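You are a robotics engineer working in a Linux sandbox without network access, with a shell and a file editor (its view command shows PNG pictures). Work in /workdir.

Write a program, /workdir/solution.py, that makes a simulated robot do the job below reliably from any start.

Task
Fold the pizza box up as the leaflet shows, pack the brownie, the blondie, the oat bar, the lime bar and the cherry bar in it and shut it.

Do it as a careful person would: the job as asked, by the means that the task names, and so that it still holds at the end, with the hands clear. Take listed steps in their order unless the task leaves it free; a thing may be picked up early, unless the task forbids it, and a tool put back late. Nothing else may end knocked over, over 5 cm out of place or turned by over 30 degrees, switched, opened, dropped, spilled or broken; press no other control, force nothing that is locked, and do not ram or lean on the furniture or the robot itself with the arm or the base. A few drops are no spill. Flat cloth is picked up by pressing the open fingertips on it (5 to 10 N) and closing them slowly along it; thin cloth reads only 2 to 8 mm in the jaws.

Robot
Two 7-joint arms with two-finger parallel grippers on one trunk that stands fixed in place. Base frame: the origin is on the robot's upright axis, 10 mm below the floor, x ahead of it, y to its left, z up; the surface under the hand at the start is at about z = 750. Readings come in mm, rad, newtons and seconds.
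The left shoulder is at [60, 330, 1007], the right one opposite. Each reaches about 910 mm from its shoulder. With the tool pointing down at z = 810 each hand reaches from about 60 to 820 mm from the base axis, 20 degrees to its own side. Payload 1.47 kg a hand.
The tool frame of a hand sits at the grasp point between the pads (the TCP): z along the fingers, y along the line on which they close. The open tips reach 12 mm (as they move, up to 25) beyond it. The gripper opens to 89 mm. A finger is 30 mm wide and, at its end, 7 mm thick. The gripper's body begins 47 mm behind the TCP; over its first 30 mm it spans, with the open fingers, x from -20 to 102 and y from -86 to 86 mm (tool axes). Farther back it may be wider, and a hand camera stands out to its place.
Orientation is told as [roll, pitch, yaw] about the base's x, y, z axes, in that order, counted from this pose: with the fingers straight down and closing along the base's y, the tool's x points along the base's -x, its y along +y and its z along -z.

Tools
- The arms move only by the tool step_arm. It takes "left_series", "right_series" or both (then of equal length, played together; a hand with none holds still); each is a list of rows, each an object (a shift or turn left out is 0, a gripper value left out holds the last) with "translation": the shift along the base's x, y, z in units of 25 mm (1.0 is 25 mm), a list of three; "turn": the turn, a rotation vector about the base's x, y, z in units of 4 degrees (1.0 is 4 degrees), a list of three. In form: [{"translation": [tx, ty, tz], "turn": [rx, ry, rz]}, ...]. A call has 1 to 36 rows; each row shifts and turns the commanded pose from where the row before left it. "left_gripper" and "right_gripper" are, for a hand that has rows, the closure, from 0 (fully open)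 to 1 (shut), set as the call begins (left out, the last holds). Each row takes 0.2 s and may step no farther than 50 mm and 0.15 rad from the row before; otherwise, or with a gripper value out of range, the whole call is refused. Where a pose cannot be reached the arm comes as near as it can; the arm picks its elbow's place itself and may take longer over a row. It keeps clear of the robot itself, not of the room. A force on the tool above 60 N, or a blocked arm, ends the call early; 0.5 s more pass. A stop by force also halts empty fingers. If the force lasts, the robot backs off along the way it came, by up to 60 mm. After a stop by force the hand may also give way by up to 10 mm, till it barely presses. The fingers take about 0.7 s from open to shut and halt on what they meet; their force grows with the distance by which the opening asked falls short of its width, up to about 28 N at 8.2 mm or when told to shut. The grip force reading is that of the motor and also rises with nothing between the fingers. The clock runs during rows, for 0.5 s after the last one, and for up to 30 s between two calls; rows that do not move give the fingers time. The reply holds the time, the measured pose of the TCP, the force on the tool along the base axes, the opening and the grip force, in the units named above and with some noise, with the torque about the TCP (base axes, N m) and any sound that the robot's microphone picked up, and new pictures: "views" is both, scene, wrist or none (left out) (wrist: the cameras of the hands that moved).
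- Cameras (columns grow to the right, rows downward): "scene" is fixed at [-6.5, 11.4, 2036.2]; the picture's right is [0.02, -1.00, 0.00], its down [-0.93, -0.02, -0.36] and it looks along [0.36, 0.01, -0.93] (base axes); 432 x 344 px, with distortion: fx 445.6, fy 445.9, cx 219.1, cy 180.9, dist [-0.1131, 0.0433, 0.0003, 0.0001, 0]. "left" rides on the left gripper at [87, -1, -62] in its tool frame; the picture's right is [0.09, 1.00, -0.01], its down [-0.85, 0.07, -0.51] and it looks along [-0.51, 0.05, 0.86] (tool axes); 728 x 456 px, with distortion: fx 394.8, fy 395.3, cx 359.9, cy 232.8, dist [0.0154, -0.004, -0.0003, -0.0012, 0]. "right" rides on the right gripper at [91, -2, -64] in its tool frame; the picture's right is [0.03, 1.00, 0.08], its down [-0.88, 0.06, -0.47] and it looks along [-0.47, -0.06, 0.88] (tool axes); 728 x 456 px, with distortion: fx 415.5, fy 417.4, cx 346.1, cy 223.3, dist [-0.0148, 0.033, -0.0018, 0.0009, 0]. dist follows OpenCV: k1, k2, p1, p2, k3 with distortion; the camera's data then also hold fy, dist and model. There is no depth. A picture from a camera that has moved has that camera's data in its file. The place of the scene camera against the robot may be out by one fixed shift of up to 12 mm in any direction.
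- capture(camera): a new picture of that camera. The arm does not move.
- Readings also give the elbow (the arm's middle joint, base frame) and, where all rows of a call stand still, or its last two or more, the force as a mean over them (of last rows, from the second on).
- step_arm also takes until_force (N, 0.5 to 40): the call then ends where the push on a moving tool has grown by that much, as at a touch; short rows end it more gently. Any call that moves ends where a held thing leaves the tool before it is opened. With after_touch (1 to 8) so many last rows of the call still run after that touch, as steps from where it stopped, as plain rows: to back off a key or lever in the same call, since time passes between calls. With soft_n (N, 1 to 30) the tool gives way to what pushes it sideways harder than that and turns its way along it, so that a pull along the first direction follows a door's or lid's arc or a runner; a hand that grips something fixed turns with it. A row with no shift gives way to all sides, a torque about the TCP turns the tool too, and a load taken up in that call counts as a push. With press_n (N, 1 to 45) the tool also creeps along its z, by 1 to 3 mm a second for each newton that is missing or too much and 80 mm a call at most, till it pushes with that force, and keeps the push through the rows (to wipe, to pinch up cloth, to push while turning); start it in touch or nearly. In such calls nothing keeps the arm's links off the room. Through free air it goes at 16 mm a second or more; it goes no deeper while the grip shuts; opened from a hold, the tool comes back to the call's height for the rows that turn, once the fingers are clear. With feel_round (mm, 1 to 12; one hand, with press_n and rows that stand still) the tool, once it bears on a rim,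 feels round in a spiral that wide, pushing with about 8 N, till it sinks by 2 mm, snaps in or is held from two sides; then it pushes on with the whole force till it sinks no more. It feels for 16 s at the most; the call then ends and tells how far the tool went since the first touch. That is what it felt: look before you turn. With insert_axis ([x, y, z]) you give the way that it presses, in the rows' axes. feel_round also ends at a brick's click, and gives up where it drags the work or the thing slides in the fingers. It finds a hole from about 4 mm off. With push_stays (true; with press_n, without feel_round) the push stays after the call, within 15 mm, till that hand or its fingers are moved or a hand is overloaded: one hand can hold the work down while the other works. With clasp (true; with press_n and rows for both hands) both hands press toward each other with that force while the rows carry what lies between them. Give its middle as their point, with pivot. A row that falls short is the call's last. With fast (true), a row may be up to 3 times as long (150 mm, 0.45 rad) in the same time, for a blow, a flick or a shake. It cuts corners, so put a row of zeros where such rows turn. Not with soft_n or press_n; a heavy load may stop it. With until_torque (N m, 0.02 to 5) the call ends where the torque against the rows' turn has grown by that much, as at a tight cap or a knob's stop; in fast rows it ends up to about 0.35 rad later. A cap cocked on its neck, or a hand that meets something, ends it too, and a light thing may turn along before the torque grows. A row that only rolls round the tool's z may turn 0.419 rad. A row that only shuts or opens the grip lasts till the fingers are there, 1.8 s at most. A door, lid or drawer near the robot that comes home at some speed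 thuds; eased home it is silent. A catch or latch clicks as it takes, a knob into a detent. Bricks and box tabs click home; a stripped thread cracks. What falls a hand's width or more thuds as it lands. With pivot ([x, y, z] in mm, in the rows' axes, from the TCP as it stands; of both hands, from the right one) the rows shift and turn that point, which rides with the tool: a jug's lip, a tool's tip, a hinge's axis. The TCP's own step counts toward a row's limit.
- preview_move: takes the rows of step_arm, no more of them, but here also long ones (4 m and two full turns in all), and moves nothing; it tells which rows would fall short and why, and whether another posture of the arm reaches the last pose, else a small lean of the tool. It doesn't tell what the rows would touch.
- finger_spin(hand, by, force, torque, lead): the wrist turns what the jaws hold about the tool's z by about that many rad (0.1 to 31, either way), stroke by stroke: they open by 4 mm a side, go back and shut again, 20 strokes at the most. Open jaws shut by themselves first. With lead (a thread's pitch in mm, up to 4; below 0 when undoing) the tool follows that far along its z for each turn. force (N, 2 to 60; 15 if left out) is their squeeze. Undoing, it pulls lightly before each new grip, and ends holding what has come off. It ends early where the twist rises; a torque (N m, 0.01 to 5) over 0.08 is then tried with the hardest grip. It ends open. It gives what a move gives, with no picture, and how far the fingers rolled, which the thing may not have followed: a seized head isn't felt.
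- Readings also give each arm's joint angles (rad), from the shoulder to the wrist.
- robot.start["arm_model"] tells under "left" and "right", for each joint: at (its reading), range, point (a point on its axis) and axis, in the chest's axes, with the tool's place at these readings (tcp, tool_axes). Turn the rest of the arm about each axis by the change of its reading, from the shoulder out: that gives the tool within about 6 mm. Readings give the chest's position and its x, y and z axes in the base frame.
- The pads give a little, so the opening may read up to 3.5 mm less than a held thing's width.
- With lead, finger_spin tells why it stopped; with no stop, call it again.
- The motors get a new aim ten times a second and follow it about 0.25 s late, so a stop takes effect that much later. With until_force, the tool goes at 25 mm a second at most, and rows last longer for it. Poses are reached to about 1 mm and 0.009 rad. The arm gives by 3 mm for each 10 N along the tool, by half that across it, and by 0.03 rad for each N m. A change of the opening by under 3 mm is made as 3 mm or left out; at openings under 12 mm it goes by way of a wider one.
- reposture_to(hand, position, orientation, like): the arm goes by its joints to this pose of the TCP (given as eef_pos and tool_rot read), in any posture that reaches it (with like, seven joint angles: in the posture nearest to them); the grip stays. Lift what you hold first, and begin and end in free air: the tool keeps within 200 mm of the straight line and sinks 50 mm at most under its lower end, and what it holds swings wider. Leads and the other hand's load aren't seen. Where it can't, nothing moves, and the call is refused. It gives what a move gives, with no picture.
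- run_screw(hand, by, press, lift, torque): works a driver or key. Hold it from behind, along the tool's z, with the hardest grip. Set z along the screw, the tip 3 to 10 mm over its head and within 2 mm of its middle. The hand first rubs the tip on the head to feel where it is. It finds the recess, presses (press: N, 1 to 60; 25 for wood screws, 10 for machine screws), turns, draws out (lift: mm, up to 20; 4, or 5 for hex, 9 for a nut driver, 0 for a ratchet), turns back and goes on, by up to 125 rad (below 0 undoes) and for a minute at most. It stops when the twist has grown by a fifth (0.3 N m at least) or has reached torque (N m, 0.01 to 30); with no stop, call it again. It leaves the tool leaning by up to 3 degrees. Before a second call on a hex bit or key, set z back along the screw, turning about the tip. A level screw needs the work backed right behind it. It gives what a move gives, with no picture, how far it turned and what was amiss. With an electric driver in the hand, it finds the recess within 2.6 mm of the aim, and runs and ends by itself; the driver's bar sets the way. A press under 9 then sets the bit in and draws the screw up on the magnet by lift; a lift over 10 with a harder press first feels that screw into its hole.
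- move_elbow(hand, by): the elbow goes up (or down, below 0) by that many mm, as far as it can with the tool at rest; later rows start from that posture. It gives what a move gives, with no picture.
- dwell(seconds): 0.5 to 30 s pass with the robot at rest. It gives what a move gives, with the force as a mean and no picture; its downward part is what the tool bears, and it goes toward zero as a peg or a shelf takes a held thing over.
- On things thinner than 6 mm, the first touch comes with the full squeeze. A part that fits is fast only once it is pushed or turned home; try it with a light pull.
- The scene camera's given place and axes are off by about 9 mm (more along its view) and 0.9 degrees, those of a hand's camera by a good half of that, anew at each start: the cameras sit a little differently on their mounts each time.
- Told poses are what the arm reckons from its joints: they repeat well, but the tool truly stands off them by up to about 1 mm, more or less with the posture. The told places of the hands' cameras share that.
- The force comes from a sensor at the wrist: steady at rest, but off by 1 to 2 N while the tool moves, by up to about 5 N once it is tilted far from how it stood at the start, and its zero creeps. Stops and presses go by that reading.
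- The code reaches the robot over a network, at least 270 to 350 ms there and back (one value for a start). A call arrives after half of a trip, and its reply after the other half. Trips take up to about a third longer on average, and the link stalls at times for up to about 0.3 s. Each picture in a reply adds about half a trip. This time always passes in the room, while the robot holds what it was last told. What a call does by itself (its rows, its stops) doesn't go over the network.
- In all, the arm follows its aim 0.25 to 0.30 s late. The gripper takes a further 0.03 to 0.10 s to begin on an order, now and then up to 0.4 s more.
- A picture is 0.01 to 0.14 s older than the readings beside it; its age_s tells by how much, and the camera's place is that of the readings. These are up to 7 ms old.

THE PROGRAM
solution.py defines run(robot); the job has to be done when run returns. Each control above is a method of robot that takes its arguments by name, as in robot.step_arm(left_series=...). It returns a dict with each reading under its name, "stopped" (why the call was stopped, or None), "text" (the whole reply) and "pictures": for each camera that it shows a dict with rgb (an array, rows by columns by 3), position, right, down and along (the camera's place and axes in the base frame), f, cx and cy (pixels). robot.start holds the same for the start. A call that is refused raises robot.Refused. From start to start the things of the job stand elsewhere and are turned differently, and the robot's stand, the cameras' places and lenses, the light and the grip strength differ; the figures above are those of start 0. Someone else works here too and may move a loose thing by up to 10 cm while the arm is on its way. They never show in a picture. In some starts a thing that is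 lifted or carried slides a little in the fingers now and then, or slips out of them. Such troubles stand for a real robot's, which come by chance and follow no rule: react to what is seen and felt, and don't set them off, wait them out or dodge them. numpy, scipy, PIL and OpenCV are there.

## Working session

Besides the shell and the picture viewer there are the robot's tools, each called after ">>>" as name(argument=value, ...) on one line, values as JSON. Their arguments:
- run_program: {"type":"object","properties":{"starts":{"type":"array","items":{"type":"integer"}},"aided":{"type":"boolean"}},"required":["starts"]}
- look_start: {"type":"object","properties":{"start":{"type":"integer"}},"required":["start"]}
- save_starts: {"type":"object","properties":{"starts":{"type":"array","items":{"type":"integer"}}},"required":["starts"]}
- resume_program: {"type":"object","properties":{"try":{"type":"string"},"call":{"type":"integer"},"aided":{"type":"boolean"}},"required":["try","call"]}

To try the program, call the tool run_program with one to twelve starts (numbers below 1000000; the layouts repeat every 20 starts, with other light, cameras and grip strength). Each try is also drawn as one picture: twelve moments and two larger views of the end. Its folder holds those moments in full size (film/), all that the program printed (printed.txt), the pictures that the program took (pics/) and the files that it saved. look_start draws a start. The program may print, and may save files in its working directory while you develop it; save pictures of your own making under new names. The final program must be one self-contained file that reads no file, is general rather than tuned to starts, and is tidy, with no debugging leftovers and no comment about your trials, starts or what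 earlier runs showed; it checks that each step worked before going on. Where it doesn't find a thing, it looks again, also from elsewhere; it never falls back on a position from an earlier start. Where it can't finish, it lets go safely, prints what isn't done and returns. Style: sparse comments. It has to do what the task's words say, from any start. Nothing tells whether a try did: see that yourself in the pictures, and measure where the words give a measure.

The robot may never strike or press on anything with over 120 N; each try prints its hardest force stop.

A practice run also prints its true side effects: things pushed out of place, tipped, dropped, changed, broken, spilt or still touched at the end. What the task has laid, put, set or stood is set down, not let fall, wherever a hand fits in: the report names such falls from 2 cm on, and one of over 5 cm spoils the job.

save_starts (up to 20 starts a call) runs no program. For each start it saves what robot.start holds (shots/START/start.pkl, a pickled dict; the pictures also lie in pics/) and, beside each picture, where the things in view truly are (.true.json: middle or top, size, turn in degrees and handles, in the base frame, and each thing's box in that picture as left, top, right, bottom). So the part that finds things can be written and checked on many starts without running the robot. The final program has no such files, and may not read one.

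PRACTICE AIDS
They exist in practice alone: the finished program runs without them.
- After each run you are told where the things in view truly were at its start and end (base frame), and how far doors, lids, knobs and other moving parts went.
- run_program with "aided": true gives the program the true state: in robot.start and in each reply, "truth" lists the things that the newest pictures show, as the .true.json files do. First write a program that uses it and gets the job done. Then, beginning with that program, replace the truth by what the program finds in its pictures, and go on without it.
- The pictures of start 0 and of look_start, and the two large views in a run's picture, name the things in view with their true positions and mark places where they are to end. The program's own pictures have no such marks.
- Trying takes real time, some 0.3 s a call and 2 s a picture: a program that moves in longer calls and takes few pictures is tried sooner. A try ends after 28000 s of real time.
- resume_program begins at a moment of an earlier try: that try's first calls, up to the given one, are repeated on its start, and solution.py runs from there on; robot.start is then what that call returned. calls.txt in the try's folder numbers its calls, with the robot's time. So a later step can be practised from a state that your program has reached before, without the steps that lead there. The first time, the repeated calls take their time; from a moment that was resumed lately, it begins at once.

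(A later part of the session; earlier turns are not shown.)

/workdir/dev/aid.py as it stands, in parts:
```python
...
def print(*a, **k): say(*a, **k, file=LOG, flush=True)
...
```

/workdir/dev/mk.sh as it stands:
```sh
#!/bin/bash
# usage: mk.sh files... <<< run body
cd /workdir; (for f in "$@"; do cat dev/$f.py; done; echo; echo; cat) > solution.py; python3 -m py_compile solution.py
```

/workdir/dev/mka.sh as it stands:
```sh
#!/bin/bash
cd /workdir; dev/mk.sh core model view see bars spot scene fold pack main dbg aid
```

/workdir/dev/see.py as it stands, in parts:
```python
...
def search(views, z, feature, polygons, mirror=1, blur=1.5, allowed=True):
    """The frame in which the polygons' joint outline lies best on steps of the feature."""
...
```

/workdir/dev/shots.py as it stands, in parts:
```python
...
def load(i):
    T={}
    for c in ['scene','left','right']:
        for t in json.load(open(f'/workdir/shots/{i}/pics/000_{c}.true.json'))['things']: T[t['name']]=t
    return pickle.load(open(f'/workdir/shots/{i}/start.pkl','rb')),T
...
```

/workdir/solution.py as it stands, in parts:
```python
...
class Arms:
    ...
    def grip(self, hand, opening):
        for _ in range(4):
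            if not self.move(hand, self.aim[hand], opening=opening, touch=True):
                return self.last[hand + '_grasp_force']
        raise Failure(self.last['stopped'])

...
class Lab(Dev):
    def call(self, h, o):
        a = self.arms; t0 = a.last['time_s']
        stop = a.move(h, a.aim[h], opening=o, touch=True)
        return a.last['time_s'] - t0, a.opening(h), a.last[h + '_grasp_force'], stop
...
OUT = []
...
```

```bash
cd /workdir
python3 - <<'E'
import json,glob,pickle
for f in sorted(glob.glob('shots/*/pics/*scene*.true.json'))[:6]:
    T=json.load(open(f)); T=T if isinstance(T,list) else T.get('things',T)
    print(f.split('/')[1],[(t['name'][:4],t.get('size')) for t in T if t['name'].endswith(('bar','ie'))])
for name,h,w,e,rows in pickle.load(open('runs/159_start153/band.pkl','rb')):
    print(name,' '.join('%.1f:%.1f/%.1f'%(d,w-r[-1][1],r[-1][2]) for D,d,r in rows[:30:2]))
E
cat dev/bars.py
```

```text
0 [('brow', [45.0, 45.0, 22.0]), ('blon', [41.0, 41.0, 22.0]), ('oat ', [41.0, 41.0, 22.0]), ('lime', [44.0, 44.0, 21.0]), ('cher', [44.0, 44.0, 21.0])]
1 [('brow', [45.0, 45.0, 22.0]), ('blon', [45.0, 45.0, 20.0]), ('oat ', [47.0, 47.0, 21.0]), ('lime', [46.0, 46.0, 22.0]), ('cher', [46.0, 46.0, 22.0])]
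10 [('brow', [44.0, 44.0, 21.0]), ('blon', [46.0, 46.0, 21.0]), ('oat ', [43.0, 43.0, 22.0]), ('lime', [41.0, 41.0, 22.0]), ('cher', [41.0, 41.0, 22.0])]
11 [('brow', [45.0, 45.0, 23.0]), ('blon', [41.0, 41.0, 24.0]), ('oat ', [47.0, 47.0, 23.0]), ('lime', [43.0, 43.0, 21.0]), ('cher', [43.0, 43.0, 21.0])]
12 [('brow', [45.0, 45.0, 22.0]), ('blon', [42.0, 42.0, 22.0]), ('oat ', [45.0, 45.0, 20.0]), ('lime', [44.0, 44.0, 22.0]), ('cher', [44.0, 44.0, 22.0])]
13 [('brow', [42.0, 42.0, 22.0]), ('blon', [42.0, 42.0, 22.0]), ('oat ', [46.0, 46.0, 24.0]), ('lime', [46.0, 46.0, 21.0]), ('cher', [46.0, 46.0, 21.0])]
cherry bar 1.8:0.7/2.4 1.8:0.7/3.0 1.8:0.7/2.6 1.8:0.7/2.5 1.8:0.7/2.7 1.8:0.7/3.0 1.8:0.7/3.0 1.8:0.7/2.6 1.8:0.7/2.7 1.8:0.7/3.4 1.2:0.4/1.3 1.8:0.7/2.4 1.8:0.7/2.6 1.8:0.7/3.0 1.8:0.7/2.9
oat bar 1.8:0.7/2.5 1.8:0.7/2.8 1.8:0.7/2.9 1.8:0.7/3.3 1.8:0.7/2.3 1.8:0.7/2.2 1.8:0.7/2.9 1.8:0.7/2.4 1.8:0.7/2.6 1.8:0.7/2.6 1.8:0.7/2.9 1.8:0.7/3.0 1.8:0.7/2.1 1.8:0.7/3.1 1.8:0.7/2.8
blondie 1.8:0.9/2.4 1.8:0.9/2.9 1.8:0.9/3.0 1.8:0.9/2.8 1.8:0.9/3.2 1.8:0.9/2.6 1.8:0.9/2.8 1.8:0.9/2.7 1.8:0.9/2.3 1.8:0.9/3.1 1.8:0.9/2.8 1.8:0.9/2.9 1.8:0.9/2.7 1.8:0.9/2.6 1.8:0.9/3.4
lime bar 1.8:0.7/3.3 1.2:0.4/1.1 1.8:0.4/2.5 1.8:0.4/2.8 1.8:0.4/2.5 1.8:0.4/2.7 1.8:0.4/2.9 1.8:0.4/2.5 1.8:0.4/3.2 1.8:0.4/3.4 1.5:0.4/2.3 1.5:0.4/3.5 1.5:0.4/1.8 1.5:0.4/2.7 1.5:0.4/2.9
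brownie 5.5:5.1/1.4 5.8:6.0/2.3 5.8:5.7/2.1 5.8:5.7/2.1 6.1:5.7/2.7 6.1:6.0/2.7 6.1:5.7/1.7 6.1:5.7/2.0 6.1:5.7/0.9 6.7:6.3/1.1 7.3:6.3/1.1 7.9:7.5/0.7 8.5:8.1/0.7 9.1:9.6/2.0 9.1:8.4/1.4


SLAB_HEIGHT, BAR_HEIGHT = 12.0, 22.0
SQUARE = vec((1, -1), (1, 1), (-1, 1), (-1, -1)) / 2


class Block:
    """An upright cuboid: a bar, or the top of the slab."""

    def __init__(self, x, y, z, yaw, size):
        self.frame, self.size = Frame(x, y, z, yaw), vec(*size)
        self.place, self.quality = self.frame.origin, 0.0

    def footprint(self, margin=0.0):
        return self.frame.world(lifted(SQUARE * (self.size[:2] + 2 * margin), 0))[:, :2]

    def distance(self, points):
        return np.max(np.abs(self.frame.local(lifted(points[..., :2], 0))[..., :2]) - self.size[:2] / 2, -1)

    def silhouette(self, view):
        """Points of the visible outline, as fractions of the size, and the outward normals in the picture."""
        corners = np.vstack([lifted(SQUARE, 0), lifted(SQUARE, 1)])
        uv = view.project(self.frame.world(corners * self.size))
        hull = cv2.convexHull(np.float32(uv), returnPoints=False)[:, 0]
        points, normals = [np.zeros((0, 3))], [np.zeros((0, 2))]
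        for a, b in zip(hull, np.roll(hull, -1)):
            count = int(min(np.linalg.norm(uv[b] - uv[a]) / view.scale(self.place) / 4, 60))
            points.append(np.linspace(corners[a], corners[b], count + 2)[1:-1])
            normals.append(np.tile(unit((uv[b] - uv[a])[::-1] * (1, -1)), (count, 1)))
        points, normals = np.vstack(points), np.vstack(normals)
        seen = view.shows(self.frame.world(points * self.size))
        return points[seen], normals[seen]


def fit_block(views, images, make, prior, spread, reach, contrast):
    """Fits the numbers from which make builds a block to the edges in the images."""

    def misses(x):
        block = make(*x)
        return np.concatenate([np.sum((view.project(block.frame.world(points * block.size)) - found) * normals, 1)
                               for view, points, normals, found, _ in marks])

    def residuals(x, scale):
        m = misses(x)
        return np.r_[weight * m / np.hypot(m, scale), (x - prior) / spread]

    x = prior = vec(*prior)
    for span in (reach, reach * 0.7, reach * 0.4, 2.5):
        block, marks = make(*x), []
        for view, image in zip(views, images):
            points, normals = block.silhouette(view)
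            at = block.frame.world(points * block.size)
            marks.append((view, points, normals, *edges(image, view.project(at), normals, np.maximum(3, span * view.scale(at)))))
        weight = np.clip(np.concatenate([m[4] for m in marks]) / contrast - 0.3, 0, 1)
        x = least_squares(residuals, x, args=(span * 0.5,), method='lm', ftol=1e-3).x
    block = make(*x)
    tolerance = np.concatenate([np.full(len(m[1]), max(1.0, 1.3 * m[0].scale(block.place))) for m in marks])
    block.quality = np.sum(weight * (np.abs(misses(x)) < tolerance)) / (len(weight) + 8)
    return block


def fit_bar(views, place):
    def make(x, y, yaw, width, height):
        return Block(x, y, place[2], yaw, (width, width, height))

    images = [cake(view.rgb) for view in views]
    fits = [fit_block(views, images, make, (*place[:2], yaw, 43.5, BAR_HEIGHT), (40, 40, 90, 2.5, 2.5), 10, 15) for yaw in (0, 30, 60)]
    return max(fits, key=lambda bar: bar.quality)


def bar_spots(views, slab, allowed, count):
    """The places that look most like a bar from above: warmer or darker than the slab or the table under them."""
    def excess(measure):
        field = from_above(views, slab.place[2] + BAR_HEIGHT / 2, measure)
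        return field - np.where(on_slab, np.percentile(field[on_slab], 25), np.median(field[allowed & (field != 0)]))

    on_slab = slab.distance(TABLE) < -10
    cakes = np.float32(np.clip(np.maximum(5 * excess(hue), excess(lambda rgb: -light(rgb))), 0, 1))
    soft = cv2.blur(cakes, (3, 3))
    ring = [np.roll(soft, (round(9 * cosd(a)), round(9 * sind(a))), (0, 1)) for a in range(0, 360, 20)]
    score = (cv2.blur(cakes, (11, 11)) - np.percentile(ring, (30, 75), axis=0).mean(0)) * allowed
    spots = []
    while len(spots) < count and score.max() > 0.08:
        spots.append(TABLE.reshape(-1, 2)[score.argmax()])
        score[np.linalg.norm(TABLE - spots[-1], axis=-1) < 38] = 0
    return spots


def bar_in_tray(view, box, known):
    """The bar, other than the known ones, that a view from above shows in the box: four edges round a hue unlike the card's."""
    def colours(points):
        return cv2.GaussianBlur(np.log(sample(view.rgb, view.project(points)) + 4), (0, 0), 0.8)

    grid = np.stack(np.mgrid[-110.0:111, -110.0:111], -1)
    cells = grid[46:-46, 46:-40]
    places = box.world(lifted(cells, CARD))
    vacant = np.all([bar.distance(places) > 15 for bar in known], 0)
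    card, options = np.median(colours(box.world(lifted(rim(SQUARE * 150, 5)[0][None], CARD)))[0], 0), []
    for yaw in range(-45, 45, 5):
        spin = turn([0, 0, yaw])[:2, :2]
        tops = box.world(lifted(grid @ spin.T, CARD + BAR_HEIGHT))
        image = colours(tops)
        score = cv2.blur(np.tanh(np.std(image - card, -1) / 0.07) * view.shows(tops), (41, 41))
        for axis, (along, across) in enumerate((((33, 1), (5, 1)), ((1, 33), (1, 5)))):
            step = np.linalg.norm(cv2.blur(np.gradient(image, axis=axis), along), axis=-1)
            step += cv2.dilate(step, np.ones(across))
            step /= step + 0.1
            score *= (np.roll(step, 22, axis) * np.roll(step, -22, axis)) ** 0.25
        score = sample(score, (cells @ spin + 110)[..., ::-1]) * vacant
        options.append((score.max(), *places.reshape(-1, 3)[score.argmax()], box.yaw + box.mirror * yaw))
    return Block(*max(options)[1:], (46, 46, BAR_HEIGHT)) if max(options)[0] > 0.48 else None


def find_slab(views, box):
    def make(x, y, yaw, length, width):
        return Block(x, y, z, yaw, (width, length, 0))

    z = box.origin[2] + SLAB_HEIGHT
    rough = search(views, z, lambda rgb: 5 * light(rgb), [SQUARE * (74, 420)], blur=1.0,
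                   allowed=TABLE[..., 0] > box.origin[0])
    return fit_block(views, [light(view.rgb) for view in views], make, (*rough.origin[:2], rough.yaw, 420, 74),
                     (30, 30, 10, 30, 3), 30, 0.1)
```

```bash
cd /workdir && python3 - <<'E'
import pickle,glob
for f in sorted(glob.glob('runs/151_*/band.pkl'))[3:]:
    print(f)
    for name,h,w,e,rows in pickle.load(open(f,'rb')):
        if name=='brownie': print(' ',name,h,round(w,1),round(e,1),' '.join('%.1f:%.1f/%.1f%s'%(d,o,f,'' if f2==f else '>%.1f'%f2) for d,o,f,f2 in rows))
        else: print(' ',name,round(w-e,1),'F(7)=%.1f F(5)=%.1f F(3.9)=%.1f'%(rows[0][2],rows[9][2],rows[14][2]),[ '%.1f:%.1f/%.1f>%.1f'%r for r in rows if r[2]!=r[3]])
E
grep -h "grip" runs/1[01][0-9]_*/log.txt runs/12[0-9]_*/log.txt 2>/dev/null | wc -l; grep -h "hover" runs/1[0-5][0-9]_*/log.txt | python3 -c "
import sys,re,collections,numpy as np
D=collections.defaultdict(list)
for l in sys.stdin:
    m=re.search(r\"\('([a-z ]+)', array\(\[(.*?)\]\), (-?\d+), array\(\[(.*?)\]\)\",l)
    if m: D[m[1]].append(float(m[4].split(',')[0]))
for k,v in D.items(): print(k,len(v),np.round(np.percentile(v,(0,5,25,50,75,95,100)),1))
"
```

```text
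runs/151_start130/band.pkl
  blondie 1.6 F(7)=15.2 F(5)=10.6 F(3.9)=7.8 []
  oat bar 2.4 F(7)=13.9 F(5)=8.4 F(3.9)=6.0 []
  lime bar 1.2 F(7)=12.5 F(5)=8.2 F(3.9)=5.3 ['1.5:3.0/21.6>2.3']
  cherry bar 1.3 F(7)=9.3 F(5)=5.8 F(3.9)=3.1 ['2.6:2.1/0.0>0.2']
  brownie right 44.0 41.3 11.0:7.2/10.5 10.7:7.2/9.8 10.4:7.2/8.8 10.1:6.9/8.2 9.8:6.9/8.8 9.5:6.9/8.7 9.2:6.3/7.1 8.9:6.0/6.7 8.6:6.0/7.0 8.3:6.0/6.3 8.0:5.7/6.4 7.7:5.7/6.2 7.4:5.7/5.4 7.1:4.9/4.9 6.8:5.1/4.6 6.5:4.9/4.1 6.2:4.3/3.3 5.9:5.1/9.7>3.3 5.6:4.3/3.1 5.3:4.3/3.5 5.0:4.3/3.3 4.7:3.7/2.5 4.4:4.0/3.0 4.1:3.1/1.8 3.8:5.7/18.2>1.6 3.5:5.1/18.9>1.5 3.2:1.7/0.3>0.8
runs/151_start131/band.pkl
  cherry bar 0.8 F(7)=22.4 F(5)=13.8 F(3.9)=12.3 []
  brownie left 45.0 41.7 11.0:8.7/6.6 10.7:9.3/9.0 10.4:9.3/9.4 10.1:9.3/2.0>1.6 9.8:10.2/2.6 9.5:10.5/3.1>2.9 9.2:9.0/1.9 8.9:8.1/1.6 8.6:9.0/3.1 8.3:7.8/1.5 8.0:7.8/1.8 7.7:7.5/0.8 7.4:6.9/0.6 7.1:6.9/0.5 6.8:6.3/1.0 6.5:6.3/0.8 6.2:5.7/0.7 5.9:5.7/0.5 5.6:5.4/0.5 5.3:5.4/0.4 5.0:4.5/0.0>0.1
  blondie 0.6 F(7)=17.1 F(5)=12.9 F(3.9)=10.1 []
  oat bar 3.8 F(7)=15.6 F(5)=10.7 F(3.9)=6.3 ['1.7:2.9/23.9>3.2']
runs/151_start132/band.pkl
  brownie left 45.0 42.2 11.0:7.7/8.3 10.7:8.2/8.2 10.4:7.7/8.1 10.1:7.5/7.3 9.8:7.5/6.5 9.5:7.5/6.2 9.2:7.0/6.3 8.9:7.5/7.0 8.6:6.6/5.2 8.3:6.6/5.3 8.0:6.6/5.2 7.7:5.9/4.4 7.4:5.4/4.0 7.1:5.4/3.7 6.8:5.0/3.6 6.5:5.0/2.6 6.2:5.0/3.4 5.9:5.0/3.5 5.6:4.5/2.8 5.3:4.3/2.6 5.0:4.3/2.4 4.7:3.8/1.8 4.4:7.5/18.1>2.1 4.1:3.4/2.3 3.8:3.8/8.4>1.5 3.5:3.4/1.1 3.2:2.9/1.6
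  cherry bar 1.1 F(7)=13.1 F(5)=9.6 F(3.9)=5.6 []
  oat bar 2.6 F(7)=16.2 F(5)=10.2 F(3.9)=7.8 []
  blondie 1.4 F(7)=15.7 F(5)=8.7 F(3.9)=6.2 []
  lime bar 0.8 F(7)=15.5 F(5)=11.0 F(3.9)=7.4 []
runs/151_start2/band.pkl
  brownie right 48.0 44.5 11.0:8.8/5.9 10.7:8.5/6.0 10.4:8.5/5.9 10.1:8.5/6.0 9.8:8.0/5.8 9.5:7.7/4.6 9.2:8.5/2.4 8.9:12.7/15.2>2.2 8.6:10.5/19.6>3.4 8.3:7.7/2.5 8.0:7.1/2.4 7.7:7.1/2.1 7.4:6.8/1.0 7.1:7.1/3.0 6.8:6.8/2.1 6.5:6.0/0.9 6.2:6.0/1.0 5.9:5.2/1.7 5.6:4.9/0.7 5.3:4.3/0.8 5.0:4.9/0.6 4.7:4.3/0.8 4.4:4.0/1.3 4.1:4.0/0.6 3.8:3.5/1.1 3.5:3.5/0.3>0.4 3.2:3.5/0.7
  blondie 0.8 F(7)=16.2 F(5)=11.6 F(3.9)=9.2 []
  cherry bar 1.5 F(7)=14.7 F(5)=11.4 F(3.9)=10.2 []
  oat bar 3.5 F(7)=14.8 F(5)=11.1 F(3.9)=7.0 []
  lime bar 1.4 F(7)=19.0 F(5)=14.3 F(3.9)=9.7 []
runs/151_start5/band.pkl
  brownie left 43.0 39.8 11.0:8.7/6.4 10.7:8.7/5.8 10.4:8.3/5.3 10.1:7.6/4.6 9.8:8.3/5.5 9.5:7.3/4.3 9.2:8.7/9.9>3.1 8.9:7.6/3.2 8.6:7.6/2.9 8.3:7.3/2.2 8.0:7.3/2.6 7.7:6.6/1.9 7.4:7.0/3.2 7.1:6.6/1.6 6.8:6.3/1.7 6.5:12.1/10.0>1.0 6.2:8.3/0.1>0.9 5.9:4.9/0.7 5.6:4.6/1.2 5.3:4.6/0.6 5.0:4.6/0.3
  oat bar 2.1 F(7)=16.5 F(5)=10.3 F(3.9)=7.6 []
  cherry bar 2.0 F(7)=7.7 F(5)=4.7 F(3.9)=1.4 ['4.8:3.5/11.5>2.5', '4.6:6.5/21.2>1.0', '3.7:3.5/0.3>0.1']
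  lime bar 2.1 F(7)=12.3 F(5)=7.4 F(3.9)=6.0 []
  blondie 1.2 F(7)=15.8 F(5)=10.1 F(3.9)=7.2 []
236
cherry bar 62 [-2.1 -2.  -1.7 -1.4 -1.1 -0.3 -0.2]
lime bar 60 [-2.4 -2.1 -1.5 -1.2 -1.  -0.5  0.1]
brownie 73 [-4.  -3.6 -3.2 -2.8 -2.3 -0.9  1.7]
blondie 67 [-2.3 -1.6 -1.2 -1.1 -0.6  0.1  2.1]
oat bar 62 [-4.4 -3.8 -3.2 -2.8 -2.4 -2.  -1.9]
```

```bash
cd /workdir && python3 - <<'E'
s=open('dev/t_travel.txt').read()
a=s.index("        w = t['size'][0]"); b=s.index("        OUT.append")
s=s[:a]+'''        w = t['size'][0]; rows = []
        for d in ((7,) * 8 if t['name'] == 'brownie' else (5.5, 7, 5.5, 8.5, 5.5, 10, 5.5)):
            r = [self.call(h, w - d) for _ in range(4)]
            if d > 6: a.last = a.robot.dwell(seconds=6); r += [self.call(h, w - d) for _ in range(2)]
            rows.append((0, d, r))
            a.grip(h, w + 5)
'''+s[b:]
open('dev/t_yield.txt','w').write(s)
E
cat dev/t_yield.txt | dev/mka.sh; python3 -c "import ast;ast.parse(open('solution.py').read())"
```

```text
(no output)
```

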